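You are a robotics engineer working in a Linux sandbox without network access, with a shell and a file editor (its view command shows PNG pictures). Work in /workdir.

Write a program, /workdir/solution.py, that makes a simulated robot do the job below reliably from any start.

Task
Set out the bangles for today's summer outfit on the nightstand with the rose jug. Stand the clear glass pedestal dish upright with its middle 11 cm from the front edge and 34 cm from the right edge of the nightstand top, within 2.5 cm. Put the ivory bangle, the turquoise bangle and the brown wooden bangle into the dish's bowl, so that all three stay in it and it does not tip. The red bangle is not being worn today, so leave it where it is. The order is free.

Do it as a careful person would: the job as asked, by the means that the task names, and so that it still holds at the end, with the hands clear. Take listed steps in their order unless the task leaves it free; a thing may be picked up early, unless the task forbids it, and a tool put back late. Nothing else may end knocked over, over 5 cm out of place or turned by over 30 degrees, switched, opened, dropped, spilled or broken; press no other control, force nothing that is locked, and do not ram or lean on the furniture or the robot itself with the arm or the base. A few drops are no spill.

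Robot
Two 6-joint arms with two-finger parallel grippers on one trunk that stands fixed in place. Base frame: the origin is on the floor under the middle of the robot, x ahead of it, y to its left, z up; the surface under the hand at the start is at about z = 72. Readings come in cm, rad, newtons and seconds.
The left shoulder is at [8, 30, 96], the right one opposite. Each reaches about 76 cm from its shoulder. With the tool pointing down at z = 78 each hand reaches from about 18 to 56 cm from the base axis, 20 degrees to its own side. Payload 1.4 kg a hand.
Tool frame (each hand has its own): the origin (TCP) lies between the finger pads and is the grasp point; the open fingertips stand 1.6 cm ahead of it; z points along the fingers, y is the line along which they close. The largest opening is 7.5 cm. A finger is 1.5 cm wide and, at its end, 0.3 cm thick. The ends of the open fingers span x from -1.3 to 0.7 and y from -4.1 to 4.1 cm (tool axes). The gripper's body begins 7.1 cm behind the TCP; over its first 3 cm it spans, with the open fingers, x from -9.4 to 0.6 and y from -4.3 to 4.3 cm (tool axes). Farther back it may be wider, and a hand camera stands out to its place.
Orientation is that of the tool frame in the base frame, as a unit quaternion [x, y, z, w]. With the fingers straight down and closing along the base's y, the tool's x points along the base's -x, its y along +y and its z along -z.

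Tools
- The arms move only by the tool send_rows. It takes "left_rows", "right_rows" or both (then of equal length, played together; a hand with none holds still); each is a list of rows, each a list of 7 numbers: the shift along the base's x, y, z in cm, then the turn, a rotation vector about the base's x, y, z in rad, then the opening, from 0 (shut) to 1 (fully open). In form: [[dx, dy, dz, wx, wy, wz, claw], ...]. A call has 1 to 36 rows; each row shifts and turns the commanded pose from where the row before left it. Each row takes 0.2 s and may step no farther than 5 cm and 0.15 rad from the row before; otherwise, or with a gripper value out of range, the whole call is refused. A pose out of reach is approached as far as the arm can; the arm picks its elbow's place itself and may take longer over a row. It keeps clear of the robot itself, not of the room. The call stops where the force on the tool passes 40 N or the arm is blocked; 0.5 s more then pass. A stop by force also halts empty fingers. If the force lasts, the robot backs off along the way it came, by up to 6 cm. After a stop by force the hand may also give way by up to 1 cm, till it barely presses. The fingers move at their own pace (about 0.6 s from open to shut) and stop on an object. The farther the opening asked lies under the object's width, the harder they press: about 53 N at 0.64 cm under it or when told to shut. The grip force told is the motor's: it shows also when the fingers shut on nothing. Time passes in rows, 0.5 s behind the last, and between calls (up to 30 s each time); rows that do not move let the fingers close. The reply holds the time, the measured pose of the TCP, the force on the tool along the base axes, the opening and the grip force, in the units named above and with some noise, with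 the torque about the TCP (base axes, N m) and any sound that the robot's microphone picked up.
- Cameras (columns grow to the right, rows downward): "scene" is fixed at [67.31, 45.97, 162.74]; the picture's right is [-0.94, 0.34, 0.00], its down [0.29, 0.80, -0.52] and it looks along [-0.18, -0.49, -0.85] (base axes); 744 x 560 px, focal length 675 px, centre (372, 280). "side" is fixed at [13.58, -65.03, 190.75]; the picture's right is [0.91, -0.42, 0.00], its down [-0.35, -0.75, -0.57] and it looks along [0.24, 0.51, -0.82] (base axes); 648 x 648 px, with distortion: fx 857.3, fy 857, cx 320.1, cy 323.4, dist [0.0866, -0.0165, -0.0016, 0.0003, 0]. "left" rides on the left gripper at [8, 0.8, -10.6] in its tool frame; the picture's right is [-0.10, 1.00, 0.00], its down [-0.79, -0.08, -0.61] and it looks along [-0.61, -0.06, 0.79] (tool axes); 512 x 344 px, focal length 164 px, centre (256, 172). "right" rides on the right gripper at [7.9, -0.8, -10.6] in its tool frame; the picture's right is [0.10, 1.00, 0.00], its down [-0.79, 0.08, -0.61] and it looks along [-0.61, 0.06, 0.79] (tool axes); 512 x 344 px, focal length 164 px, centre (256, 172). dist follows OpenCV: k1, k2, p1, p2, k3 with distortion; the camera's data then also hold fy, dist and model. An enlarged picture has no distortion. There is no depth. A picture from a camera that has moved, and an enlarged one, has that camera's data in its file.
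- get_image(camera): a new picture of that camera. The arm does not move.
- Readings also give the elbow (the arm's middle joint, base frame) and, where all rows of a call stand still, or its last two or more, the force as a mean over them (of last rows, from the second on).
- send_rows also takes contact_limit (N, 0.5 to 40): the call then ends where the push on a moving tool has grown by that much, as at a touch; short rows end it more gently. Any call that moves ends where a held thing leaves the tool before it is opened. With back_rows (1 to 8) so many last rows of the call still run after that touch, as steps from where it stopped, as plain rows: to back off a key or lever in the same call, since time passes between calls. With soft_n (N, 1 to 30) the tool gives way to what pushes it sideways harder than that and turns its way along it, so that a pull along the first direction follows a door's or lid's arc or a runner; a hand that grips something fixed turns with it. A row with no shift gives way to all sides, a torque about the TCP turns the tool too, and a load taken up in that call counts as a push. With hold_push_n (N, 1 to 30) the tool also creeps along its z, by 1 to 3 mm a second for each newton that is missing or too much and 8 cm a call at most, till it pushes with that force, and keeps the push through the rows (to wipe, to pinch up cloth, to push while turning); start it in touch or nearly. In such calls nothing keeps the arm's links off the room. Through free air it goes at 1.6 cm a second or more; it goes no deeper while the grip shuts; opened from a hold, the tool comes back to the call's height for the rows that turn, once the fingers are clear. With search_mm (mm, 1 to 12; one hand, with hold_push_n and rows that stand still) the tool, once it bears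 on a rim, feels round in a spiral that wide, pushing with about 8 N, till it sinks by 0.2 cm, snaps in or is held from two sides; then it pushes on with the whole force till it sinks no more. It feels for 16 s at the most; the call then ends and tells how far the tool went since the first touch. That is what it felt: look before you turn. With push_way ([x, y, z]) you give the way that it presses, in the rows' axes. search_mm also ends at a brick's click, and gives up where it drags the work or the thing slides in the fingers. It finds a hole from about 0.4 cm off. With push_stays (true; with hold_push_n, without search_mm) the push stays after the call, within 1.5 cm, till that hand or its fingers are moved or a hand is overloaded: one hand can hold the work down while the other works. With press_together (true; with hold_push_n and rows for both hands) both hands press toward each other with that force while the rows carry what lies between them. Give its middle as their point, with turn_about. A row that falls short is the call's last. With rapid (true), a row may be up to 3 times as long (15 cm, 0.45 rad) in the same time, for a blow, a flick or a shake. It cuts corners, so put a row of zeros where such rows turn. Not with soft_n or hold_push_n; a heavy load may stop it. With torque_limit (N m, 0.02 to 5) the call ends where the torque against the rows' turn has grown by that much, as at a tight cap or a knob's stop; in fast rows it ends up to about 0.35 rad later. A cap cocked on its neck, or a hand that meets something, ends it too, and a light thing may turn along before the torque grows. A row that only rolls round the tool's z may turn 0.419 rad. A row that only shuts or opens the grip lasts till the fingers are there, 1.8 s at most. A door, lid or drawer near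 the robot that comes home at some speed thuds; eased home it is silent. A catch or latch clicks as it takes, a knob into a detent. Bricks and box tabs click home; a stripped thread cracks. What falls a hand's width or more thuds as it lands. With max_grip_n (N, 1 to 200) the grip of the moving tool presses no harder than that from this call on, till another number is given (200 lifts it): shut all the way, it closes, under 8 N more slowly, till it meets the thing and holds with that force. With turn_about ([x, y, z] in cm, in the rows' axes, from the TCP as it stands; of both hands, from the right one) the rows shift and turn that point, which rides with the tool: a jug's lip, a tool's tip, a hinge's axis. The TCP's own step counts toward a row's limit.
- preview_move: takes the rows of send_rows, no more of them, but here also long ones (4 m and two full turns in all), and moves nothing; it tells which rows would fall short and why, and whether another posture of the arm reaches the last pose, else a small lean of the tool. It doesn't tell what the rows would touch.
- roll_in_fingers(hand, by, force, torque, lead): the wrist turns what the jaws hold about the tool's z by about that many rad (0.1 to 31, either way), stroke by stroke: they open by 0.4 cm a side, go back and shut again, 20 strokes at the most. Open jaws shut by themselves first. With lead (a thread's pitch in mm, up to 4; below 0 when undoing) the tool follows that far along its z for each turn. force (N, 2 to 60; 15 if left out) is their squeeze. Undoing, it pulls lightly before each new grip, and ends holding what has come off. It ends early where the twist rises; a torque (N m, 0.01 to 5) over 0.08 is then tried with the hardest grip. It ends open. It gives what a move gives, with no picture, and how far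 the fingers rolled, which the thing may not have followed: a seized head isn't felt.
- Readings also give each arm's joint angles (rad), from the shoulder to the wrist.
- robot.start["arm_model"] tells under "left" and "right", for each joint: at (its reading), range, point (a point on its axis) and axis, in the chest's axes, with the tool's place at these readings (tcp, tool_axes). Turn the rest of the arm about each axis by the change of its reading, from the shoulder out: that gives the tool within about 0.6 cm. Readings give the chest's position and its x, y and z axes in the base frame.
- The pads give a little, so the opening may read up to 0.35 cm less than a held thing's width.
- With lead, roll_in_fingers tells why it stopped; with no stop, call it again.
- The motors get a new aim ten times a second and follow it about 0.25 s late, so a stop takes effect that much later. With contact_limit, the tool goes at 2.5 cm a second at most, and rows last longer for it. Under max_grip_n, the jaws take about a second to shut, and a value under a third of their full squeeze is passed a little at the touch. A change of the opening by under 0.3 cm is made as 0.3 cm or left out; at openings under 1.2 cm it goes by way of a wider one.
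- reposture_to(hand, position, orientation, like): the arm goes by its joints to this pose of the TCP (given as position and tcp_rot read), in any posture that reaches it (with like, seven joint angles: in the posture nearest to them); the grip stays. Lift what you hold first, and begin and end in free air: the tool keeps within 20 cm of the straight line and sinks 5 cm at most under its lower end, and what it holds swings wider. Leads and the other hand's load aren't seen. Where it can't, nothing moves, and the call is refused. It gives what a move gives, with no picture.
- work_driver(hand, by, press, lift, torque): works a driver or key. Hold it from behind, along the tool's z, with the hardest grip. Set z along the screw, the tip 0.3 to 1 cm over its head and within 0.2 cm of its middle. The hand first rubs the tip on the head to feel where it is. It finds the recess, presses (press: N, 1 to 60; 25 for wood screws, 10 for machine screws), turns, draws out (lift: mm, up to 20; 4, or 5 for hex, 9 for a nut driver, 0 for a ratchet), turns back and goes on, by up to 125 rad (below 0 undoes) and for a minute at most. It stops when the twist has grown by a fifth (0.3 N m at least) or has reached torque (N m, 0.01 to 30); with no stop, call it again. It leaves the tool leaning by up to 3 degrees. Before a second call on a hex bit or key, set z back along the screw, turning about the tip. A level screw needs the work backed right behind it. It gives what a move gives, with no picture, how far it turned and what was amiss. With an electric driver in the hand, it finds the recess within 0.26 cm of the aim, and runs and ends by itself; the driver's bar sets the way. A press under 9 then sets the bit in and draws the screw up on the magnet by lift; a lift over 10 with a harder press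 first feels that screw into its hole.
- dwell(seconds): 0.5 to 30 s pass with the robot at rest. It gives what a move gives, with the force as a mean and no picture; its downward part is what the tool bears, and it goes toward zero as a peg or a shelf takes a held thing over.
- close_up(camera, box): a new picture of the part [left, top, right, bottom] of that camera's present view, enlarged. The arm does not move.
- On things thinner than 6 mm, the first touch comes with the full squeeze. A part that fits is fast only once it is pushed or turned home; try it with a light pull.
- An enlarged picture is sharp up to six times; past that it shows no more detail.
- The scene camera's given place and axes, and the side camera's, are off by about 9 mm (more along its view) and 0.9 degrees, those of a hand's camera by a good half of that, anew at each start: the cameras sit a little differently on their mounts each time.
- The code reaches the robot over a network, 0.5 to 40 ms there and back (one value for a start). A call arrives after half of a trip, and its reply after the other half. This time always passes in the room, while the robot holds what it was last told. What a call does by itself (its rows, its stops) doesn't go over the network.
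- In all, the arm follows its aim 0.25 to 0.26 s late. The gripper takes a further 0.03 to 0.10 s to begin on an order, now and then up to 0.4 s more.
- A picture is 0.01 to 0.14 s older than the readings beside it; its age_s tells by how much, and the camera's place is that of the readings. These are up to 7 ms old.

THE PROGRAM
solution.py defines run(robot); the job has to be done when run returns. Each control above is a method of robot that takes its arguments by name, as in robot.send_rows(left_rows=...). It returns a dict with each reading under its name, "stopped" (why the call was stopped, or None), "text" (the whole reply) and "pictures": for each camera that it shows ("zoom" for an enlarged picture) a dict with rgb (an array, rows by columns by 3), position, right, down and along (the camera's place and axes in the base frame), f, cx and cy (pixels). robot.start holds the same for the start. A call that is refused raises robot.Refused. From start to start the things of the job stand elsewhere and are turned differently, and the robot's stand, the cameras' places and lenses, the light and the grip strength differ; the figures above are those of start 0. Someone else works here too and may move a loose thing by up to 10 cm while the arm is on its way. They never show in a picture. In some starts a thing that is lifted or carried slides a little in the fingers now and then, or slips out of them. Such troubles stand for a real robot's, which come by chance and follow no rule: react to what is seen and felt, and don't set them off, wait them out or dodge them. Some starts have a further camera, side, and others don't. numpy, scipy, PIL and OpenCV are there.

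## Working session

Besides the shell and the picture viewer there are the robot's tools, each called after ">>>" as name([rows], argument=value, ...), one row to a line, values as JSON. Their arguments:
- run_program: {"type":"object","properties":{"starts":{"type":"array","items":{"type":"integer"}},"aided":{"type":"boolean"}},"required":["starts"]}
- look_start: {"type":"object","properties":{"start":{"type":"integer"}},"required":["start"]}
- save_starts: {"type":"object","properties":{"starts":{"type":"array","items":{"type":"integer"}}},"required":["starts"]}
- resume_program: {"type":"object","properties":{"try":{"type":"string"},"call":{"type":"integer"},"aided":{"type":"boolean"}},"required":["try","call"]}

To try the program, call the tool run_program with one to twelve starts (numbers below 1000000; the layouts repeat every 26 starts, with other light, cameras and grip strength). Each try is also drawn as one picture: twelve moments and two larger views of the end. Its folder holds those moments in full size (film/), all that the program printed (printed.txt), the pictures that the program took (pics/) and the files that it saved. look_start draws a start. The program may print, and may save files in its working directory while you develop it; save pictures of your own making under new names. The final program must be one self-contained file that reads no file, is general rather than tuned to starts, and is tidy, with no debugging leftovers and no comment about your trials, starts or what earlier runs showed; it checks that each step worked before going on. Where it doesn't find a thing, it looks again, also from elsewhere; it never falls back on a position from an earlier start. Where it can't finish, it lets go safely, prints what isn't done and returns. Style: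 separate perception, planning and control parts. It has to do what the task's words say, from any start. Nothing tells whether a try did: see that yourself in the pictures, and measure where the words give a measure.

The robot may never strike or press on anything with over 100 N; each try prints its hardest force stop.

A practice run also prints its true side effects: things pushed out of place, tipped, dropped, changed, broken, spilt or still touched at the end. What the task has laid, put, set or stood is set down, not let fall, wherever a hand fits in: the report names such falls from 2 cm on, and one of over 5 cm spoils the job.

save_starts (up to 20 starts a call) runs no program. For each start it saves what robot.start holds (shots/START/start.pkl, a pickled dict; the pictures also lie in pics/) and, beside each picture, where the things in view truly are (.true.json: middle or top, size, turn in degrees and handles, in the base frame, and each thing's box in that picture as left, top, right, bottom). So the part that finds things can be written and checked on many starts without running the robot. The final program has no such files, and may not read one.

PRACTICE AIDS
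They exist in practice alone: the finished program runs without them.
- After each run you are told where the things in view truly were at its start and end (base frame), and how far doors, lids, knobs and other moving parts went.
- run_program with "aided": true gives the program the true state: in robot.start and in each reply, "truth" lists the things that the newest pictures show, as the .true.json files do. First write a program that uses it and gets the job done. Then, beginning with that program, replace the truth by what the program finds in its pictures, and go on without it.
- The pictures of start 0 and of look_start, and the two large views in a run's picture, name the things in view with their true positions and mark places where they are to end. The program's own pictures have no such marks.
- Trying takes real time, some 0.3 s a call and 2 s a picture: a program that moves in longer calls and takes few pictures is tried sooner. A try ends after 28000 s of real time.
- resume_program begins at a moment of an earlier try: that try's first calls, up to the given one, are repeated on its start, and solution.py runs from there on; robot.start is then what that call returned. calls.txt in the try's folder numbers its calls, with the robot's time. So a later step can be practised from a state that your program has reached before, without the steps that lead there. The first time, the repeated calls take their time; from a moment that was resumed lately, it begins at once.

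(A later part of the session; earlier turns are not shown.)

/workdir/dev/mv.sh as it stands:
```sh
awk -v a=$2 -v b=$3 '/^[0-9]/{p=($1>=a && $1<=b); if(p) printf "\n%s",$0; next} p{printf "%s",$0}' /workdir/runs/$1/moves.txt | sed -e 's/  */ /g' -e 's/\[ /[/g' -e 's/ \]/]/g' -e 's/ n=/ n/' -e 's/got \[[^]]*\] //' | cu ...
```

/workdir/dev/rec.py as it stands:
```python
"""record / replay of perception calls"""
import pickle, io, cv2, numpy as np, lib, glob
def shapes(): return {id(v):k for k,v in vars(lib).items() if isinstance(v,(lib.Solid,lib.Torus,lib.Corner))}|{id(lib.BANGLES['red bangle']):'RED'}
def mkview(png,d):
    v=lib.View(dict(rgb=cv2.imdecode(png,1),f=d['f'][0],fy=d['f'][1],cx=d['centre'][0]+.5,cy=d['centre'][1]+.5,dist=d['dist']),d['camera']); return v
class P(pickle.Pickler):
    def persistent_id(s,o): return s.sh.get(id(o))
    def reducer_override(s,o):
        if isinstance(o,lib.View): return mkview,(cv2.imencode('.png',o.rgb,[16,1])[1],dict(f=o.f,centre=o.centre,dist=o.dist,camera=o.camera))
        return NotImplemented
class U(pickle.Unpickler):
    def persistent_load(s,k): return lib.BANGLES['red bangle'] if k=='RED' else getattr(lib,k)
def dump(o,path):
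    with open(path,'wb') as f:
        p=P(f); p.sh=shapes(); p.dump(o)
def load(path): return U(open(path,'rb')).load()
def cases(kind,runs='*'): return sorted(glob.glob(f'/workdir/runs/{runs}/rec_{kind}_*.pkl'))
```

>>> run_program(starts=[312,313,314,315,316,317,318,319,320,321,322,323])

```text
start 312: the program ran to its end; ended at 277 s after 298 calls; force stops 0; side effects: none; picture: runs/036_start312/film.png
truly, at the start (base frame, cm): glass pedestal dish middle [68.0, -6.5, 78.4], turned -90.0 degrees; right nightstand top top [45.0, -0.5, 72.0], turned -90.0 degrees; ivory bangle middle [41.7, -14.8, 72.5], turned 10.0 degrees; glass compote top [68.0, -6.5, 80.9], turned -90.0 degrees; turquoise bangle middle [40.7, 9.2, 72.5], turned 176.0 degrees; wooden bangle middle [47.3, 27.8, 72.5], turned 30.0 degrees; red bangle middle [42.0, -28.0, 72.6], turned -90.0 degrees; dried petal ball middle [64.5, -25.5, 84.8], turned -90.0 degrees; right bedside lamp middle [62.8, 20.9, 89.4], turned -90.0 degrees; lace doily middle [60.5, -25.5, 72.0], its own corners [[55.0, -15.2, 72.1], [50.2, -31.0, 72.1], [70.8, -31.0, 72.1], [70.9, -20.0, 72.1]], 100% lying open; rose jug middle [65.1, -27.1, 79.0], turned -70.0 degrees; white octagonal photo frame middle [61.6, 3.4, 81.5], turned -93.0 degrees; right lamp switch middle [69.2, 16.4, 77.1], turned to 12.0 degrees (shut -12.0, open 12.0); right felt-lined drawer middle [53.3, -0.5, 64.1], slid to 0.0 (shut 0.0, open 27.0)
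truly, at the end (base frame, cm): glass pedestal dish middle [47.5, -2.9, 78.4], turned -68.0 degrees; right nightstand top top [45.0, -0.5, 72.0], turned -90.0 degrees; ivory bangle middle [47.6, -2.8, 83.1], turned 20.0 degrees; glass compote top [47.5, -2.9, 80.9], turned -68.0 degrees; turquoise bangle middle [47.1, -3.2, 84.1], turned 171.0 degrees; wooden bangle middle [47.4, -2.9, 85.1], turned -4.0 degrees; red bangle middle [42.0, -28.0, 72.6], turned -90.0 degrees; dried petal ball middle [64.5, -25.5, 84.8], turned -90.0 degrees; right bedside lamp middle [62.8, 20.9, 89.4], turned -90.0 degrees; white octagonal photo frame middle [61.6, 3.4, 81.5], turned -93.0 degrees; rose jug middle [65.1, -27.1, 79.0], turned -70.0 degrees; lace doily middle [60.5, -25.5, 72.0], its own corners [[55.0, -15.2, 72.1], [50.2, -31.0, 72.1], [70.8, -31.0, 72.1], [70.9, -20.0, 72.1]], 100% lying open; right lamp switch middle [69.2, 16.4, 77.1], turned to 12.0 degrees (shut -12.0, open 12.0)
truly, parts that move: right lamp switch turns from -12 (shut) to 12 (open) degrees: 12 at the start, 12 to 12 on the way, 12 at the end; right felt-lined drawer slides from 0 (shut) to 270 (open) mm: 0 at the start, 0 to 0 on the way, 0 at the end; right pull-out tray slides from 0 (shut) to 260 (open) mm: 0 at the start, 0 to 0 on the way, 0 at the end; upper right bedside drawer slides from 0 (shut) to 300 (open) mm: 0 at the start, 0 to 0 on the way, 0 at the end
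Done.

start 313: the program ran to its end; ended at 275 s after 297 calls; force stops 0; side effects: none; picture: runs/036_start313/film.png
truly, at the start (base frame, cm): glass pedestal dish middle [68.0, -11.5, 78.4], turned -90.0 degrees; right nightstand top top [45.0, -5.5, 72.0], turned -90.0 degrees; ivory bangle middle [43.0, -22.0, 72.5], turned -90.0 degrees; glass compote top [68.0, -11.5, 80.9], turned -90.0 degrees; turquoise bangle middle [41.8, 3.1, 72.5], turned 92.0 degrees; wooden bangle middle [44.2, 27.0, 72.5], turned 63.0 degrees; red bangle middle [42.0, -33.0, 72.6], turned -90.0 degrees; dried petal ball middle [64.5, -30.5, 84.8], turned -90.0 degrees; lace doily middle [60.5, -30.5, 72.0], its own corners [[55.0, -20.2, 72.1], [50.2, -36.0, 72.1], [70.8, -36.0, 72.1], [70.9, -25.0, 72.1]], 100% lying open; rose jug middle [65.1, -32.1, 79.0], turned -70.0 degrees; right bedside lamp middle [62.8, 15.9, 89.4], turned -90.0 degrees; white octagonal photo frame middle [61.6, -1.6, 81.5], turned -93.0 degrees; right lamp switch middle [69.2, 11.4, 77.1], turned to 12.0 degrees (shut -12.0, open 12.0); right felt-lined drawer middle [53.3, -5.5, 64.1], slid to 0.0 (shut 0.0, open 27.0); right pull-out tray middle [57.8, -5.5, 58.3], slid to 0.0 (shut 0.0, open 26.0)
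truly, at the end (base frame, cm): glass pedestal dish middle [48.0, -7.9, 78.4], turned -69.0 degrees; right nightstand top top [45.0, -5.5, 72.0], turned -90.0 degrees; ivory bangle middle [47.7, -7.9, 83.1], turned -117.0 degrees; glass compote top [48.0, -7.9, 80.9], turned -69.0 degrees; turquoise bangle middle [48.3, -8.1, 84.0], turned 75.0 degrees; wooden bangle middle [47.8, -8.0, 85.1], turned 29.0 degrees; red bangle middle [42.0, -33.0, 72.6], turned -90.0 degrees; right bedside lamp middle [62.8, 15.9, 89.4], turned -90.0 degrees; dried petal ball middle [64.5, -30.5, 84.8], turned -90.0 degrees; rose jug middle [65.1, -32.1, 79.0], turned -70.0 degrees; white octagonal photo frame middle [61.6, -1.6, 81.5], turned -93.0 degrees; lace doily middle [60.5, -30.5, 72.0], its own corners [[55.0, -20.2, 72.1], [50.2, -36.0, 72.1], [70.8, -36.0, 72.1], [70.9, -25.0, 72.1]], 100% lying open; right lamp switch middle [69.2, 11.4, 77.1], turned to 12.0 degrees (shut -12.0, open 12.0); right felt-lined drawer middle [53.3, -5.5, 64.1], slid to 0.0 (shut 0.0, open 27.0)
truly, parts that move: right lamp switch turns from -12 (shut) to 12 (open) degrees: 12 at the start, 12 to 12 on the way, 12 at the end; right felt-lined drawer slides from 0 (shut) to 270 (open) mm: 0 at the start, 0 to 0 on the way, 0 at the end; right pull-out tray slides from 0 (shut) to 260 (open) mm: 0 at the start, 0 to 0 on the way, 0 at the end; upper right bedside drawer slides from 0 (shut) to 300 (open) mm: 0 at the start, 0 to 0 on the way, 0 at the end
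Done.

start 314: the program ran to its end; ended at 302 s after 325 calls; force stops 0; side effects: none; picture: runs/036_start314/film.png
truly, at the start (base frame, cm): glass pedestal dish middle [68.0, -6.5, 78.4], turned -90.0 degrees; right nightstand top top [45.0, -0.5, 72.0], turned -90.0 degrees; ivory bangle middle [40.7, -16.9, 72.5], turned -110.0 degrees; glass compote top [68.0, -6.5, 80.9], turned -90.0 degrees; turquoise bangle middle [46.7, 8.7, 72.5], turned -53.0 degrees; wooden bangle middle [42.7, 21.6, 72.5], turned 89.0 degrees; red bangle middle [42.0, -28.0, 72.6], turned -90.0 degrees; dried petal ball middle [64.5, -25.5, 84.8], turned -90.0 degrees; right bedside lamp middle [62.8, 20.9, 89.4], turned -90.0 degrees; lace doily middle [60.5, -25.5, 72.0], its own corners [[55.0, -15.2, 72.1], [50.2, -31.0, 72.1], [70.8, -31.0, 72.1], [70.9, -20.0, 72.1]], 100% lying open; rose jug middle [65.1, -27.1, 79.0], turned -70.0 degrees; white octagonal photo frame middle [61.6, 3.4, 81.5], turned -93.0 degrees; right lamp switch middle [69.2, 16.4, 77.1], turned to 12.0 degrees (shut -12.0, open 12.0); right felt-lined drawer middle [53.3, -0.5, 64.1], slid to 0.0 (shut 0.0, open 27.0)
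truly, at the end (base frame, cm): glass pedestal dish middle [47.6, -2.9, 78.4], turned -71.0 degrees; right nightstand top top [45.0, -0.5, 72.0], turned -90.0 degrees; ivory bangle middle [47.5, -3.1, 83.1], turned -119.0 degrees; glass compote top [47.6, -2.9, 80.9], turned -71.0 degrees; turquoise bangle middle [47.5, -2.9, 84.1], turned -82.0 degrees; wooden bangle middle [47.5, -2.6, 85.1], turned 65.0 degrees; red bangle middle [42.0, -28.0, 72.6], turned -90.0 degrees; dried petal ball middle [64.5, -25.5, 84.8], turned -90.0 degrees; right bedside lamp middle [62.8, 20.9, 89.4], turned -90.0 degrees; white octagonal photo frame middle [61.5, 3.4, 81.5], turned -93.0 degrees; rose jug middle [65.1, -27.1, 79.0], turned -70.0 degrees; lace doily middle [60.5, -25.5, 72.0], its own corners [[55.0, -15.2, 72.1], [50.2, -31.0, 72.1], [70.8, -31.0, 72.1], [70.9, -20.0, 72.1]], 100% lying open; right lamp switch middle [69.2, 16.4, 77.1], turned to 12.0 degrees (shut -12.0, open 12.0)
truly, parts that move: right lamp switch turns from -12 (shut) to 12 (open) degrees: 12 at the start, 12 to 12 on the way, 12 at the end; right felt-lined drawer slides from 0 (shut) to 270 (open) mm: 0 at the start, 0 to 0 on the way, 0 at the end; right pull-out tray slides from 0 (shut) to 260 (open) mm: 0 at the start, 0 to 0 on the way, 0 at the end; upper right bedside drawer slides from 0 (shut) to 300 (open) mm: 0 at the start, 0 to 0 on the way, 0 at the end
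Trouble: the dish has moved
Done.

start 315: the program ran to its end; ended at 269 s after 295 calls; force stops 0; side effects: none; picture: runs/036_start315/film.png
truly, at the start (base frame, cm): glass pedestal dish middle [68.0, -6.5, 78.4], turned -90.0 degrees; right nightstand top top [45.0, -0.5, 72.0], turned -90.0 degrees; ivory bangle middle [42.7, -15.8, 72.5], turned -48.0 degrees; glass compote top [68.0, -6.5, 80.9], turned -90.0 degrees; turquoise bangle middle [39.3, 9.5, 72.5], turned 91.0 degrees; wooden bangle middle [42.5, 19.4, 72.5], turned -96.0 degrees; red bangle middle [42.0, -28.0, 72.6], turned -90.0 degrees; dried petal ball middle [64.5, -25.5, 84.8], turned -90.0 degrees; right bedside lamp middle [62.8, 20.9, 89.4], turned -90.0 degrees; lace doily middle [60.5, -25.5, 72.0], its own corners [[55.0, -15.2, 72.1], [50.2, -31.0, 72.1], [70.8, -31.0, 72.1], [70.9, -20.0, 72.1]], 100% lying open; rose jug middle [65.1, -27.1, 79.0], turned -70.0 degrees; white octagonal photo frame middle [61.6, 3.4, 81.5], turned -93.0 degrees; right lamp switch middle [69.2, 16.4, 77.1], turned to 12.0 degrees (shut -12.0, open 12.0); right felt-lined drawer middle [53.3, -0.5, 64.1], slid to 0.0 (shut 0.0, open 27.0)
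truly, at the end (base frame, cm): glass pedestal dish middle [47.6, -2.8, 78.4], turned -73.0 degrees; right nightstand top top [45.0, -0.5, 72.0], turned -90.0 degrees; ivory bangle middle [47.6, -2.6, 83.1], turned -63.0 degrees; glass compote top [47.6, -2.8, 80.9], turned -73.0 degrees; turquoise bangle middle [47.8, -2.7, 84.1], turned 82.0 degrees; wooden bangle middle [47.5, -2.8, 85.1], turned -117.0 degrees; red bangle middle [42.0, -28.0, 72.6], turned -90.0 degrees; dried petal ball middle [64.5, -25.5, 84.8], turned -90.0 degrees; right bedside lamp middle [62.8, 20.9, 89.4], turned -90.0 degrees; white octagonal photo frame middle [61.6, 3.4, 81.5], turned -93.0 degrees; rose jug middle [65.1, -27.1, 79.0], turned -70.0 degrees; lace doily middle [60.5, -25.5, 72.0], its own corners [[55.0, -15.2, 72.1], [50.2, -31.0, 72.1], [70.8, -31.0, 72.1], [70.9, -20.0, 72.1]], 100% lying open; right lamp switch middle [69.2, 16.4, 77.1], turned to 12.0 degrees (shut -12.0, open 12.0)
truly, parts that move: right lamp switch turns from -12 (shut) to 12 (open) degrees: 12 at the start, 12 to 12 on the way, 12 at the end; right felt-lined drawer slides from 0 (shut) to 270 (open) mm: 0 at the start, 0 to 0 on the way, 0 at the end; right pull-out tray slides from 0 (shut) to 260 (open) mm: 0 at the start, 0 to 0 on the way, 0 at the end; upper right bedside drawer slides from 0 (shut) to 300 (open) mm: 0 at the start, 0 to 0 on the way, 0 at the end
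Done.

start 316: the program ran to its end; ended at 272 s after 303 calls; force stops 0; side effects: none; picture: runs/036_start316/film.png
truly, at the start (base frame, cm): glass pedestal dish middle [63.0, -11.5, 78.4], turned -90.0 degrees; right nightstand top top [40.0, -5.5, 72.0], turned -90.0 degrees; ivory bangle middle [37.3, -20.0, 72.5], turned -14.0 degrees; glass compote top [63.0, -11.5, 80.9], turned -90.0 degrees; turquoise bangle middle [35.3, 8.4, 72.5], turned 145.0 degrees; wooden bangle middle [42.0, 25.1, 72.5], turned 49.0 degrees; red bangle middle [37.0, -33.0, 72.6], turned -90.0 degrees; dried petal ball middle [59.5, -30.5, 84.8], turned -90.0 degrees; rose jug middle [60.1, -32.1, 79.0], turned -70.0 degrees; lace doily middle [55.5, -30.5, 72.0], its own corners [[50.0, -20.2, 72.1], [45.2, -36.0, 72.1], [65.8, -36.0, 72.1], [65.9, -25.0, 72.1]], 100% lying open; right bedside lamp middle [57.8, 15.9, 89.4], turned -90.0 degrees; white octagonal photo frame middle [56.6, -1.6, 81.5], turned -93.0 degrees; right felt-lined drawer middle [48.3, -5.5, 64.1], slid to 0.0 (shut 0.0, open 27.0); right pull-out tray middle [52.8, -5.5, 58.3], slid to 0.0 (shut 0.0, open 26.0)
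truly, at the end (base frame, cm): glass pedestal dish middle [42.7, -8.0, 78.4], turned -70.0 degrees; right nightstand top top [40.0, -5.5, 72.0], turned -90.0 degrees; ivory bangle middle [42.7, -7.9, 83.1], turned 3.0 degrees; glass compote top [42.7, -8.0, 80.9], turned -70.0 degrees; turquoise bangle middle [43.0, -8.3, 84.1], turned 121.0 degrees; wooden bangle middle [42.6, -7.6, 85.1], turned 11.0 degrees; red bangle middle [37.0, -33.0, 72.6], turned -90.0 degrees; dried petal ball middle [59.5, -30.5, 84.8], turned -90.0 degrees; right bedside lamp middle [57.8, 15.9, 89.4], turned -90.0 degrees; rose jug middle [60.1, -32.1, 79.0], turned -70.0 degrees; white octagonal photo frame middle [56.6, -1.6, 81.5], turned -93.0 degrees; lace doily middle [55.5, -30.5, 72.0], its own corners [[50.0, -20.2, 72.1], [45.2, -36.0, 72.1], [65.8, -36.0, 72.1], [65.9, -25.0, 72.1]], 100% lying open; right felt-lined drawer middle [48.3, -5.5, 64.1], slid to 0.0 (shut 0.0, open 27.0)
truly, parts that move: right felt-lined drawer slides from 0 (shut) to 270 (open) mm: 0 at the start, 0 to 0 on the way, 0 at the end; right pull-out tray slides from 0 (shut) to 260 (open) mm: 0 at the start, 0 to 0 on the way, 0 at the end; upper right bedside drawer slides from 0 (shut) to 300 (open) mm: 0 at the start, 0 to 0 on the way, 0 at the end
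Done.

start 317: the program ran to its end; ended at 277 s after 305 calls; force stops 0; side effects: none; picture: runs/036_start317/film.png
truly, at the start (base frame, cm): glass pedestal dish middle [68.0, -11.5, 78.4], turned -90.0 degrees; right nightstand top top [45.0, -5.5, 72.0], turned -90.0 degrees; ivory bangle middle [41.6, -20.0, 72.5], turned 176.0 degrees; glass compote top [68.0, -11.5, 80.9], turned -90.0 degrees; turquoise bangle middle [46.4, 5.3, 72.5], turned -3.0 degrees; wooden bangle middle [45.2, 18.8, 72.5], turned -163.0 degrees; red bangle middle [42.0, -33.0, 72.6], turned -90.0 degrees; dried petal ball middle [64.5, -30.5, 84.8], turned -90.0 degrees; lace doily middle [60.5, -30.5, 72.0], its own corners [[55.0, -20.2, 72.1], [50.2, -36.0, 72.1], [70.8, -36.0, 72.1], [70.9, -25.0, 72.1]], 100% lying open; rose jug middle [65.1, -32.1, 79.0], turned -70.0 degrees; right bedside lamp middle [62.8, 15.9, 89.4], turned -90.0 degrees; white octagonal photo frame middle [61.6, -1.6, 81.5], turned -93.0 degrees; right lamp switch middle [69.2, 11.4, 77.1], turned to 12.0 degrees (shut -12.0, open 12.0); right felt-lined drawer middle [53.3, -5.5, 64.1], slid to 0.0 (shut 0.0, open 27.0); right pull-out tray middle [57.8, -5.5, 58.3], slid to 0.0 (shut 0.0, open 26.0)
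truly, at the end (base frame, cm): glass pedestal dish middle [47.6, -8.2, 78.4], turned -68.0 degrees; right nightstand top top [45.0, -5.5, 72.0], turned -90.0 degrees; ivory bangle middle [47.4, -8.1, 83.1], turned -170.0 degrees; glass compote top [47.6, -8.2, 80.9], turned -68.0 degrees; turquoise bangle middle [47.8, -8.6, 84.0], turned -22.0 degrees; wooden bangle middle [47.6, -8.2, 85.1], turned 172.0 degrees; red bangle middle [42.0, -33.0, 72.6], turned -90.0 degrees; dried petal ball middle [64.5, -30.5, 84.8], turned -90.0 degrees; right bedside lamp middle [62.8, 15.9, 89.4], turned -90.0 degrees; rose jug middle [65.1, -32.1, 79.0], turned -70.0 degrees; white octagonal photo frame middle [61.6, -1.6, 81.5], turned -93.0 degrees; lace doily middle [60.5, -30.5, 72.0], its own corners [[55.0, -20.2, 72.1], [50.2, -36.0, 72.1], [70.8, -36.0, 72.1], [70.9, -25.0, 72.1]], 100% lying open; right lamp switch middle [69.2, 11.4, 77.1], turned to 12.0 degrees (shut -12.0, open 12.0); right felt-lined drawer middle [53.3, -5.5, 64.1], slid to 0.0 (shut 0.0, open 27.0)
truly, parts that move: right lamp switch turns from -12 (shut) to 12 (open) degrees: 12 at the start, 12 to 12 on the way, 12 at the end; right felt-lined drawer slides from 0 (shut) to 270 (open) mm: 0 at the start, 0 to 0 on the way, 0 at the end; right pull-out tray slides from 0 (shut) to 260 (open) mm: 0 at the start, 0 to 0 on the way, 0 at the end; upper right bedside drawer slides from 0 (shut) to 300 (open) mm: 0 at the start, 0 to 0 on the way, 0 at the end
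Done.

start 318: the program ran to its end; ended at 314 s after 355 calls; force stops 0; side effects: none; picture: runs/036_start318/film.png
truly, at the start (base frame, cm): glass pedestal dish middle [68.0, -11.5, 78.4], turned -90.0 degrees; right nightstand top top [45.0, -5.5, 72.0], turned -90.0 degrees; ivory bangle middle [43.0, -22.0, 72.5], turned -90.0 degrees; glass compote top [68.0, -11.5, 80.9], turned -90.0 degrees; turquoise bangle middle [42.5, 6.1, 72.5], turned -6.0 degrees; wooden bangle middle [43.2, 16.8, 72.5], turned -174.0 degrees; red bangle middle [42.0, -33.0, 72.6], turned -90.0 degrees; dried petal ball middle [64.5, -30.5, 84.8], turned -90.0 degrees; lace doily middle [60.5, -30.5, 72.0], its own corners [[55.0, -20.2, 72.1], [50.2, -36.0, 72.1], [70.8, -36.0, 72.1], [70.9, -25.0, 72.1]], 100% lying open; rose jug middle [65.1, -32.1, 79.0], turned -70.0 degrees; right bedside lamp middle [62.8, 15.9, 89.4], turned -90.0 degrees; white octagonal photo frame middle [61.6, -1.6, 81.5], turned -93.0 degrees; right lamp switch middle [69.2, 11.4, 77.1], turned to 12.0 degrees (shut -12.0, open 12.0); right felt-lined drawer middle [53.3, -5.5, 64.1], slid to 0.0 (shut 0.0, open 27.0); right pull-out tray middle [57.8, -5.5, 58.3], slid to 0.0 (shut 0.0, open 26.0)
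truly, at the end (base frame, cm): glass pedestal dish middle [47.4, -8.7, 78.4], turned -77.0 degrees; right nightstand top top [45.0, -5.5, 72.0], turned -90.0 degrees; ivory bangle middle [47.4, -8.7, 83.1], turned -96.0 degrees; glass compote top [47.4, -8.7, 80.9], turned -77.0 degrees; turquoise bangle middle [47.4, -8.8, 84.1], turned -22.0 degrees; wooden bangle middle [47.4, -8.7, 85.1], turned 167.0 degrees; red bangle middle [42.0, -33.0, 72.6], turned -90.0 degrees; dried petal ball middle [64.5, -30.5, 84.8], turned -90.0 degrees; right bedside lamp middle [62.8, 15.9, 89.4], turned -90.0 degrees; rose jug middle [65.1, -32.1, 79.0], turned -70.0 degrees; white octagonal photo frame middle [61.6, -1.6, 81.5], turned -93.0 degrees; lace doily middle [60.5, -30.5, 72.0], its own corners [[55.0, -20.2, 72.1], [50.2, -36.0, 72.1], [70.8, -36.0, 72.1], [70.9, -25.0, 72.1]], 100% lying open; right lamp switch middle [69.2, 11.4, 77.1], turned to 12.0 degrees (shut -12.0, open 12.0); right felt-lined drawer middle [53.3, -5.5, 64.1], slid to 0.0 (shut 0.0, open 27.0)
truly, parts that move: right lamp switch turns from -12 (shut) to 12 (open) degrees: 12 at the start, 12 to 12 on the way, 12 at the end; right felt-lined drawer slides from 0 (shut) to 270 (open) mm: 0 at the start, 0 to 0 on the way, 0 at the end; right pull-out tray slides from 0 (shut) to 260 (open) mm: 0 at the start, 0 to 0 on the way, 0 at the end; upper right bedside drawer slides from 0 (shut) to 300 (open) mm: 0 at the start, 0 to 0 on the way, 0 at the end
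Done.

start 319: the program ran to its end; ended at 275 s after 307 calls; force stops 0; side effects: none; picture: runs/036_start319/film.png
truly, at the start (base frame, cm): glass pedestal dish middle [68.0, -11.5, 78.4], turned -90.0 degrees; right nightstand top top [45.0, -5.5, 72.0], turned -90.0 degrees; ivory bangle middle [40.5, -20.7, 72.5], turned 131.0 degrees; glass compote top [68.0, -11.5, 80.9], turned -90.0 degrees; turquoise bangle middle [40.8, 4.1, 72.5], turned -176.0 degrees; wooden bangle middle [43.1, 20.0, 72.5], turned 57.0 degrees; red bangle middle [42.0, -33.0, 72.6], turned -90.0 degrees; dried petal ball middle [64.5, -30.5, 84.8], turned -90.0 degrees; lace doily middle [60.5, -30.5, 72.0], its own corners [[55.0, -20.2, 72.1], [50.2, -36.0, 72.1], [70.8, -36.0, 72.1], [70.9, -25.0, 72.1]], 100% lying open; rose jug middle [65.1, -32.1, 79.0], turned -70.0 degrees; right bedside lamp middle [62.8, 15.9, 89.4], turned -90.0 degrees; white octagonal photo frame middle [61.6, -1.6, 81.5], turned -93.0 degrees; right lamp switch middle [69.2, 11.4, 77.1], turned to 12.0 degrees (shut -12.0, open 12.0); right pull-out tray middle [57.8, -5.5, 58.3], slid to 0.0 (shut 0.0, open 26.0)
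truly, at the end (base frame, cm): glass pedestal dish middle [47.5, -8.0, 78.4], turned -76.0 degrees; right nightstand top top [45.0, -5.5, 72.0], turned -90.0 degrees; ivory bangle middle [47.5, -7.9, 83.1], turned 121.0 degrees; glass compote top [47.5, -8.0, 80.9], turned -76.0 degrees; turquoise bangle middle [47.3, -8.4, 84.1], turned 166.0 degrees; wooden bangle middle [47.5, -8.0, 85.1], turned 33.0 degrees; red bangle middle [42.0, -33.0, 72.6], turned -90.0 degrees; dried petal ball middle [64.5, -30.5, 84.8], turned -90.0 degrees; right bedside lamp middle [62.8, 15.9, 89.4], turned -90.0 degrees; rose jug middle [65.1, -32.1, 79.0], turned -70.0 degrees; white octagonal photo frame middle [61.6, -1.6, 81.5], turned -93.0 degrees; lace doily middle [60.5, -30.5, 72.0], its own corners [[55.0, -20.2, 72.1], [50.2, -36.0, 72.1], [70.8, -36.0, 72.1], [70.9, -25.0, 72.1]], 100% lying open; right lamp switch middle [69.2, 11.4, 77.1], turned to 12.0 degrees (shut -12.0, open 12.0); right felt-lined drawer middle [53.3, -5.5, 64.1], slid to 0.0 (shut 0.0, open 27.0)
truly, parts that move: right lamp switch turns from -12 (shut) to 12 (open) degrees: 12 at the start, 12 to 12 on the way, 12 at the end; right pull-out tray slides from 0 (shut) to 260 (open) mm: 0 at the start, 0 to 0 on the way, 0 at the end; right felt-lined drawer slides from 0 (shut) to 270 (open) mm: 0 at the start, 0 to 0 on the way, 0 at the end; upper right bedside drawer slides from 0 (shut) to 300 (open) mm: 0 at the start, 0 to 0 on the way, 0 at the end
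Done.

start 320: the program ran to its end; ended at 281 s after 301 calls; force stops 0; side effects: none; picture: runs/036_start320/film.png
truly, at the start (base frame, cm): glass pedestal dish middle [63.0, -6.5, 78.4], turned -90.0 degrees; right nightstand top top [40.0, -0.5, 72.0], turned -90.0 degrees; ivory bangle middle [38.0, -17.0, 72.5], turned -90.0 degrees; glass compote top [63.0, -6.5, 80.9], turned -90.0 degrees; turquoise bangle middle [42.6, 8.1, 72.5], turned 89.0 degrees; wooden bangle middle [33.9, 28.0, 72.5], turned 96.0 degrees; red bangle middle [37.0, -28.0, 72.6], turned -90.0 degrees; dried petal ball middle [59.5, -25.5, 84.8], turned -90.0 degrees; rose jug middle [60.1, -27.1, 79.0], turned -70.0 degrees; lace doily middle [55.5, -25.5, 72.0], its own corners [[50.0, -15.2, 72.1], [45.2, -31.0, 72.1], [65.8, -31.0, 72.1], [65.9, -20.0, 72.1]], 100% lying open; right bedside lamp middle [57.8, 20.9, 89.4], turned -90.0 degrees; white octagonal photo frame middle [56.6, 3.4, 81.5], turned -93.0 degrees; right lamp switch middle [64.2, 16.4, 77.1], turned to 12.0 degrees (shut -12.0, open 12.0); right felt-lined drawer middle [48.3, -0.5, 64.1], slid to 0.0 (shut 0.0, open 27.0); right pull-out tray middle [52.8, -0.5, 58.3], slid to 0.0 (shut 0.0, open 26.0)
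truly, at the end (base frame, cm): glass pedestal dish middle [42.4, -3.2, 78.4], turned -69.0 degrees; right nightstand top top [40.0, -0.5, 72.0], turned -90.0 degrees; ivory bangle middle [42.3, -3.2, 83.1], turned -99.0 degrees; glass compote top [42.4, -3.2, 80.9], turned -69.0 degrees; turquoise bangle middle [42.7, -3.5, 84.0], turned 80.0 degrees; wooden bangle middle [42.5, -3.1, 85.1], turned 59.0 degrees; red bangle middle [37.0, -28.0, 72.6], turned -90.0 degrees; dried petal ball middle [59.5, -25.5, 84.8], turned -90.0 degrees; right bedside lamp middle [57.8, 20.9, 89.4], turned -90.0 degrees; rose jug middle [60.1, -27.1, 79.0], turned -70.0 degrees; white octagonal photo frame middle [56.6, 3.4, 81.5], turned -93.0 degrees; lace doily middle [55.5, -25.5, 72.0], its own corners [[50.0, -15.2, 72.1], [45.2, -31.0, 72.1], [65.8, -31.0, 72.1], [65.9, -20.0, 72.1]], 100% lying open; right lamp switch middle [64.2, 16.4, 77.1], turned to 12.0 degrees (shut -12.0, open 12.0); right felt-lined drawer middle [48.3, -0.5, 64.1], slid to 0.0 (shut 0.0, open 27.0)
truly, parts that move: right lamp switch turns from -12 (shut) to 12 (open) degrees: 12 at the start, 12 to 12 on the way, 12 at the end; right felt-lined drawer slides from 0 (shut) to 270 (open) mm: 0 at the start, 0 to 0 on the way, 0 at the end; right pull-out tray slides from 0 (shut) to 260 (open) mm: 0 at the start, 0 to 0 on the way, 0 at the end; upper right bedside drawer slides from 0 (shut) to 300 (open) mm: 0 at the start, 0 to 0 on the way, 0 at the end
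Done.

start 321: the program ran to its end; ended at 276 s after 294 calls; force stops 0; side effects: none; picture: runs/036_start321/film.png
truly, at the start (base frame, cm): glass pedestal dish middle [68.0, -6.5, 78.4], turned -90.0 degrees; right nightstand top top [45.0, -0.5, 72.0], turned -90.0 degrees; ivory bangle middle [43.0, -17.0, 72.5], turned -90.0 degrees; glass compote top [68.0, -6.5, 80.9], turned -90.0 degrees; turquoise bangle middle [47.9, 7.5, 72.5], turned -92.0 degrees; wooden bangle middle [42.6, 30.9, 72.5], turned -106.0 degrees; red bangle middle [42.0, -28.0, 72.6], turned -90.0 degrees; dried petal ball middle [64.5, -25.5, 84.8], turned -90.0 degrees; right bedside lamp middle [62.8, 20.9, 89.4], turned -90.0 degrees; lace doily middle [60.5, -25.5, 72.0], its own corners [[55.0, -15.2, 72.1], [50.2, -31.0, 72.1], [70.8, -31.0, 72.1], [70.9, -20.0, 72.1]], 100% lying open; rose jug middle [65.1, -27.1, 79.0], turned -70.0 degrees; white octagonal photo frame middle [61.6, 3.4, 81.5], turned -93.0 degrees; right lamp switch middle [69.2, 16.4, 77.1], turned to 12.0 degrees (shut -12.0, open 12.0)
truly, at the end (base frame, cm): glass pedestal dish middle [47.5, -3.1, 78.4], turned -73.0 degrees; right nightstand top top [45.0, -0.5, 72.0], turned -90.0 degrees; ivory bangle middle [47.4, -3.0, 83.1], turned -98.0 degrees; glass compote top [47.5, -3.1, 80.9], turned -73.0 degrees; turquoise bangle middle [47.4, -3.2, 84.1], turned -119.0 degrees; wooden bangle middle [47.4, -3.2, 85.1], turned -143.0 degrees; red bangle middle [42.0, -28.0, 72.6], turned -90.0 degrees; dried petal ball middle [64.5, -25.5, 84.8], turned -90.0 degrees; right bedside lamp middle [62.8, 20.9, 89.4], turned -90.0 degrees; rose jug middle [65.1, -27.1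, 79.0], turned -70.0 degrees; white octagonal photo frame middle [61.6, 3.4, 81.5], turned -93.0 degrees; lace doily middle [60.5, -25.5, 72.0], its own corners [[55.0, -15.2, 72.1], [50.2, -31.0, 72.1], [70.8, -31.0, 72.1], [70.9, -20.0, 72.1]], 100% lying open; right lamp switch middle [69.2, 16.4, 77.1], turned to 12.0 degrees (shut -12.0, open 12.0)
truly, parts that move: right lamp switch turns from -12 (shut) to 12 (open) degrees: 12 at the start, 12 to 12 on the way, 12 at the end; right felt-lined drawer slides from 0 (shut) to 270 (open) mm: 0 at the start, 0 to 0 on the way, 0 at the end; right pull-out tray slides from 0 (shut) to 260 (open) mm: 0 at the start, 0 to 0 on the way, 0 at the end; upper right bedside drawer slides from 0 (shut) to 300 (open) mm: 0 at the start, 0 to 0 on the way, 0 at the end
Done.

start 322: the program ran to its end; ended at 270 s after 293 calls; force stops 0; side effects: none; picture: runs/036_start322/film.png
truly, at the start (base frame, cm): glass pedestal dish middle [68.0, -1.5, 78.4], turned -90.0 degrees; right nightstand top top [45.0, 4.5, 72.0], turned -90.0 degrees; ivory bangle middle [40.7, -11.4, 72.5], turned -179.0 degrees; glass compote top [68.0, -1.5, 80.9], turned -90.0 degrees; turquoise bangle middle [39.8, 13.1, 72.5], turned -17.0 degrees; wooden bangle middle [45.2, 31.3, 72.5], turned -132.0 degrees; red bangle middle [42.0, -23.0, 72.6], turned -90.0 degrees; dried petal ball middle [64.5, -20.5, 84.8], turned -90.0 degrees; lace doily middle [60.5, -20.5, 72.0], its own corners [[55.0, -10.2, 72.1], [50.2, -26.0, 72.1], [70.8, -26.0, 72.1], [70.9, -15.0, 72.1]], 100% lying open; rose jug middle [65.1, -22.1, 79.0], turned -70.0 degrees; right bedside lamp middle [62.8, 25.9, 89.4], turned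 -90.0 degrees; white octagonal photo frame middle [61.6, 8.4, 81.5], turned -93.0 degrees; right lamp switch middle [69.2, 21.4, 77.1], turned to 12.0 degrees (shut -12.0, open 12.0); right felt-lined drawer middle [53.3, 4.5, 64.1], slid to 0.0 (shut 0.0, open 27.0)
truly, at the end (base frame, cm): glass pedestal dish middle [47.5, 2.3, 78.4], turned -63.0 degrees; right nightstand top top [45.0, 4.5, 72.0], turned -90.0 degrees; ivory bangle middle [47.5, 2.3, 83.1], turned -166.0 degrees; glass compote top [47.5, 2.3, 80.9], turned -63.0 degrees; turquoise bangle middle [47.3, 2.2, 84.1], turned -22.0 degrees; wooden bangle middle [47.3, 2.5, 85.1], turned -167.0 degrees; red bangle middle [42.0, -23.0, 72.6], turned -90.0 degrees; dried petal ball middle [64.5, -20.5, 84.8], turned -90.0 degrees; right bedside lamp middle [62.8, 25.9, 89.4], turned -90.0 degrees; white octagonal photo frame middle [61.6, 8.4, 81.5], turned -93.0 degrees; rose jug middle [65.1, -22.1, 79.0], turned -70.0 degrees; lace doily middle [60.5, -20.5, 72.0], its own corners [[55.0, -10.2, 72.1], [50.2, -26.0, 72.1], [70.8, -26.0, 72.1], [70.9, -15.0, 72.1]], 100% lying open; right lamp switch middle [69.2, 21.4, 77.1], turned to 12.0 degrees (shut -12.0, open 12.0)
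truly, parts that move: right lamp switch turns from -12 (shut) to 12 (open) degrees: 12 at the start, 12 to 12 on the way, 12 at the end; right felt-lined drawer slides from 0 (shut) to 270 (open) mm: 0 at the start, 0 to 0 on the way, 0 at the end; right pull-out tray slides from 0 (shut) to 260 (open) mm: 0 at the start, 0 to 0 on the way, 0 at the end; upper right bedside drawer slides from 0 (shut) to 300 (open) mm: 0 at the start, 0 to 0 on the way, 0 at the end
Done.

start 323: the program ran to its end; ended at 274 s after 302 calls; force stops 0; side effects: none; picture: runs/036_start323/film.png
truly, at the start (base frame, cm): glass pedestal dish middle [68.0, -6.5, 78.4], turned -90.0 degrees; right nightstand top top [45.0, -0.5, 72.0], turned -90.0 degrees; ivory bangle middle [39.2, -17.6, 72.5], turned 93.0 degrees; glass compote top [68.0, -6.5, 80.9], turned -90.0 degrees; turquoise bangle middle [41.9, 8.0, 72.5], turned -179.0 degrees; wooden bangle middle [40.0, 20.1, 72.5], turned -177.0 degrees; red bangle middle [42.0, -28.0, 72.6], turned -90.0 degrees; dried petal ball middle [64.5, -25.5, 84.8], turned -90.0 degrees; right bedside lamp middle [62.8, 20.9, 89.4], turned -90.0 degrees; lace doily middle [60.5, -25.5, 72.0], its own corners [[55.0, -15.2, 72.1], [50.2, -31.0, 72.1], [70.8, -31.0, 72.1], [70.9, -20.0, 72.1]], 100% lying open; rose jug middle [65.1, -27.1, 79.0], turned -70.0 degrees; white octagonal photo frame middle [61.6, 3.4, 81.5], turned -93.0 degrees; right lamp switch middle [69.2, 16.4, 77.1], turned to 12.0 degrees (shut -12.0, open 12.0); right felt-lined drawer middle [53.3, -0.5, 64.1], slid to 0.0 (shut 0.0, open 27.0)
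truly, at the end (base frame, cm): glass pedestal dish middle [47.5, -2.9, 78.4], turned -71.0 degrees; right nightstand top top [45.0, -0.5, 72.0], turned -90.0 degrees; ivory bangle middle [47.6, -3.0, 83.1], turned 113.0 degrees; glass compote top [47.5, -2.9, 80.9], turned -71.0 degrees; turquoise bangle middle [47.6, -3.2, 84.1], turned 169.0 degrees; wooden bangle middle [46.9, -2.3, 85.0], turned 164.0 degrees; red bangle middle [42.0, -28.0, 72.6], turned -90.0 degrees; dried petal ball middle [64.5, -25.5, 84.8], turned -90.0 degrees; right bedside lamp middle [62.8, 20.9, 89.4], turned -90.0 degrees; white octagonal photo frame middle [61.6, 3.4, 81.5], turned -93.0 degrees; rose jug middle [65.1, -27.1, 79.0], turned -70.0 degrees; lace doily middle [60.5, -25.5, 72.0], its own corners [[55.0, -15.2, 72.1], [50.2, -31.0, 72.1], [70.8, -31.0, 72.1], [70.9, -20.0, 72.1]], 100% lying open; right lamp switch middle [69.2, 16.4, 77.1], turned to 12.0 degrees (shut -12.0, open 12.0)
truly, parts that move: right lamp switch turns from -12 (shut) to 12 (open) degrees: 12 at the start, 12 to 12 on the way, 12 at the end; right felt-lined drawer slides from 0 (shut) to 270 (open) mm: 0 at the start, 0 to 0 on the way, 0 at the end; right pull-out tray slides from 0 (shut) to 260 (open) mm: 0 at the start, 0 to 0 on the way, 0 at the end; upper right bedside drawer slides from 0 (shut) to 300 (open) mm: 0 at the start, 0 to 0 on the way, 0 at the end
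Done.
```

View /workdir/runs/036_start314/film.png

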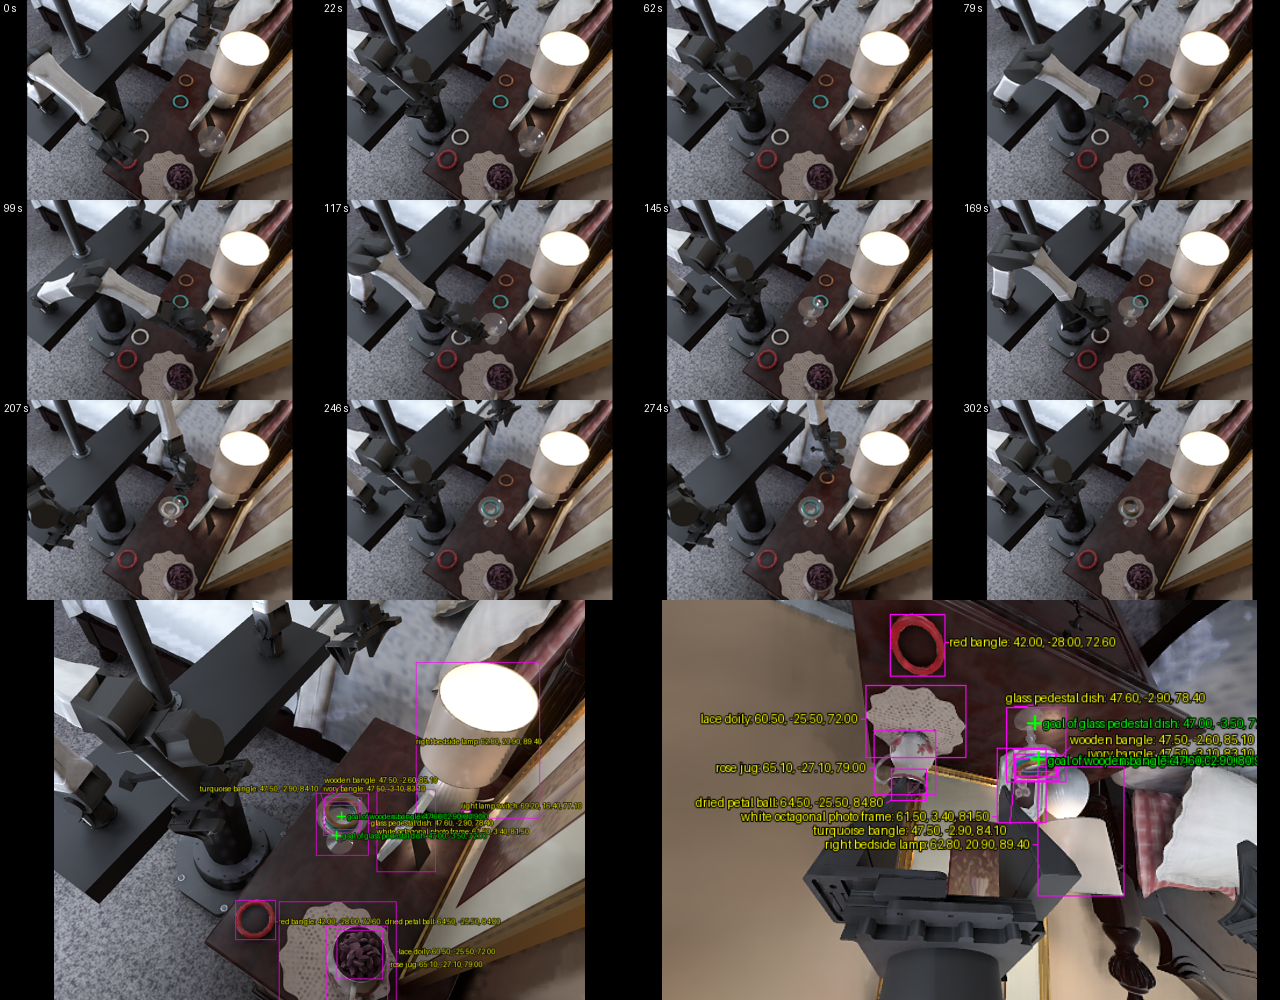

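View /workdir/runs/036_start318/film.png

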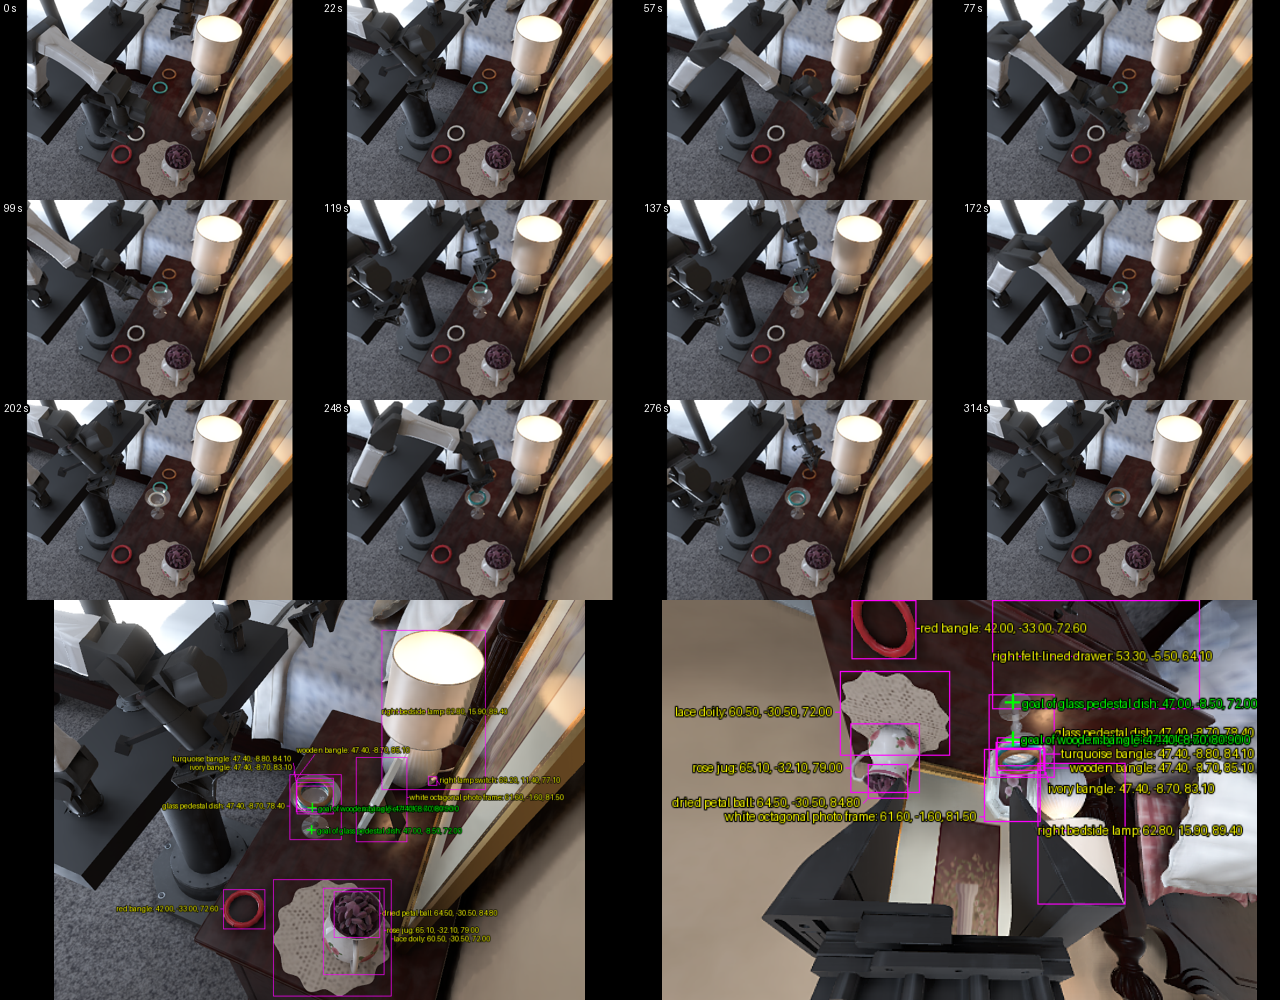

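```bash
cd /workdir/dev; python - <<'E'
import rec,glob
last=None
for f in sorted(glob.glob('/workdir/runs/033_start218/rec_*.pkl'),key=lambda f:f[-7:]):
    d=rec.load(f); t=d['truth']['white octagonal photo frame']; k=(t['centre'],t.get('turn'),t.get('tilt'))
    if k!=last or 60<int(f[-7:-4])<100: print(f[-16:],k,d['truth']['glass pedestal dish']['centre'])
    last=k
E
sh mv.sh 033_start218 66 92; md5sum /workdir/solution.py lib.py
```

```text
c_update_025.pkl ([61.6, 8.4, 81.5], None, 0) [68.0, -1.5, 78.4]
ec_track_061.pkl ([61.6, 8.4, 81.5], None, 0) [67.0, 1.3, 78.4]
ec_track_064.pkl ([61.6, 8.4, 81.5], None, 0) [67.0, 1.3, 78.4]
ec_track_067.pkl ([61.6, 8.4, 81.5], None, 0) [67.0, 1.3, 78.4]
rec_held_074.pkl ([61.5, 8.4, 81.5], None, 0) [66.5, 1.4, 79.9]
rec_held_082.pkl ([61.5, 8.4, 81.5], None, 0) [67.7, 1.1, 79.8]
rec_held_087.pkl ([61.5, 8.4, 81.5], None, 0) [67.5, -0.1, 79.7]
rec_held_090.pkl ([61.5, 8.4, 81.5], None, 0) [66.2, -2.4, 79.4]
rec_held_093.pkl ([61.5, 8.4, 81.5], None, 0) [63.7, -3.9, 79.6]
rec_held_096.pkl ([61.5, 8.4, 81.5], None, 0) [61.3, -5.0, 80.0]
rec_held_099.pkl ([61.5, 8.4, 81.5], None, 0) [58.7, -6.2, 80.4]

68 n1 cmd [0. 0. 0.] [0. 0. 0.] at [65.58 -3.41 83.94] F [3. 0.8 -0.5] gap 0.39 ([66.5, 1.6, 78.6], 3) short [-0.12 -0.18 -0.28] [-0.5 0.5 -0.1]
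69 n1 cmd [0. 0. 0.] [0. 0. 0.] at [65.6 -3.49 83.9] F [-4. -1.9 1.9] gap 0.39 ([66.5, 1.6, 78.6], 3) short [-0.02 0.08 0.04] [-0.1 -0.1 0.1]
70 n4 cmd [0.2 0.08 2.66] [0.4 -1.1 0.] at [65.33 -3.56 84.11] F [6.3 2.5 -3.6] gap 0.39 ([66.0, 1.4, 78.5], 2) short [0.27 0.07 1.19] [0.5 -1. -0.]
71 n3 cmd [0.27 0.07 1.19] [0.5 -1. -0.] at [65.16 -3.7 84.16] F [3.2 1.3 -4.6] gap 0.39 ([65.8, 1.1, 78.5], 1) short [0.44 0.21 1.14] [1. -1.8 0.2]
72 n4 cmd [0.24 0.29 0.82] [1.3 -1.7 0.6] at [65.27 -3.73 84.63] F [4. 1.1 -4.1] gap 0.39 ([66.0, 1.1, 79.0], 1) short [0.33 0.24 0.67] [1. -1.2 -0.1]
73 n2 cmd [0.33 0.24 0.67] [1. -1.2 -0.1] at [65.63 -3.46 85.52] F [7.6 2.9 -1.8] gap 0.39 ([66.5, 1.4, 79.9], 3) short [-0.03 -0.03 -0.22] [0.4 0.6 -0.2]
79 n4 cmd [1.47 -0.91 -1.16] [-1.5 3.8 0.4] at [67.11 -4.02 85.98] F [-9.2 -3. -0.9] gap 0.39 ([67.6, 1.1, 80.4], 1) short [-0.07 0.11 -0.66] [-0.6 0.5 0.1]
80 n2 cmd [-0.16 0.37 -0.68] [-0.9 0.4 0.] at [67.08 -3.75 85.38] F [-13.5 -4.9 -1.5] gap 0.39 ([67.7, 1.1, 79.8], 1) short [-0.04 -0.16 -0.06] [-0.1 0. -0.1]
83 n3 cmd [-0.14 -1.65 0.65] [0.9 0.8 0.4] at [66.62 -5.34 84.27] F [-2.7 0.3 -2.8] gap 0.39 ([66.8, -0.2, 78.6], 2) short [0.34 0.23 1.02] [0.2 -1.2 0.1]
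84 n3 cmd [0.57 0.6 1.56] [0.1 -2. 0.] at [67.23 -4.96 85.82] F [12. 4.1 -3.8] gap 0.39 ([67.7, 0.0, 80.1], 1) short [-0.27 -0.15 -0.53] [-0.1 0.5 -0.1]
85 n2 cmd [-0.36 -0.18 -0.87] [-0.1 0.5 -0.1] at [66.98 -5.05 85.39] F [8.1 2.9 -2.4] gap 0.39 ([67.5, -0.1, 79.7], 1) short [-0.02 -0.06 -0.1] [-0.1 0.5 -0.1]
88 n5 cmd [-1.03 -2.6 -0.1] [-0.7 1.1 0.5] at [65.96 -7.42 85.2] F [10.6 3.2 -3.4] gap 0.39 ([66.2, -2.4, 79.4], 2) short [-0.08 0.02 0.07] [-0.1 -0.1 0.4]
91 n4 cmd [-2.43 -1.34 0.15] [-0.2 -0.1 1.] at [63.53 -8.84 85.35] F [11.9 3.3 -4.] gap 0.39 ([63.7, -3.9, 79.6], 2) short [-0. 0.08 -0.] [-0.1 -0.1 0.2]

1519f2d9454093c0d0e2751d59d7e8fa  /workdir/solution.py
1519f2d9454093c0d0e2751d59d7e8fa  lib.py
```

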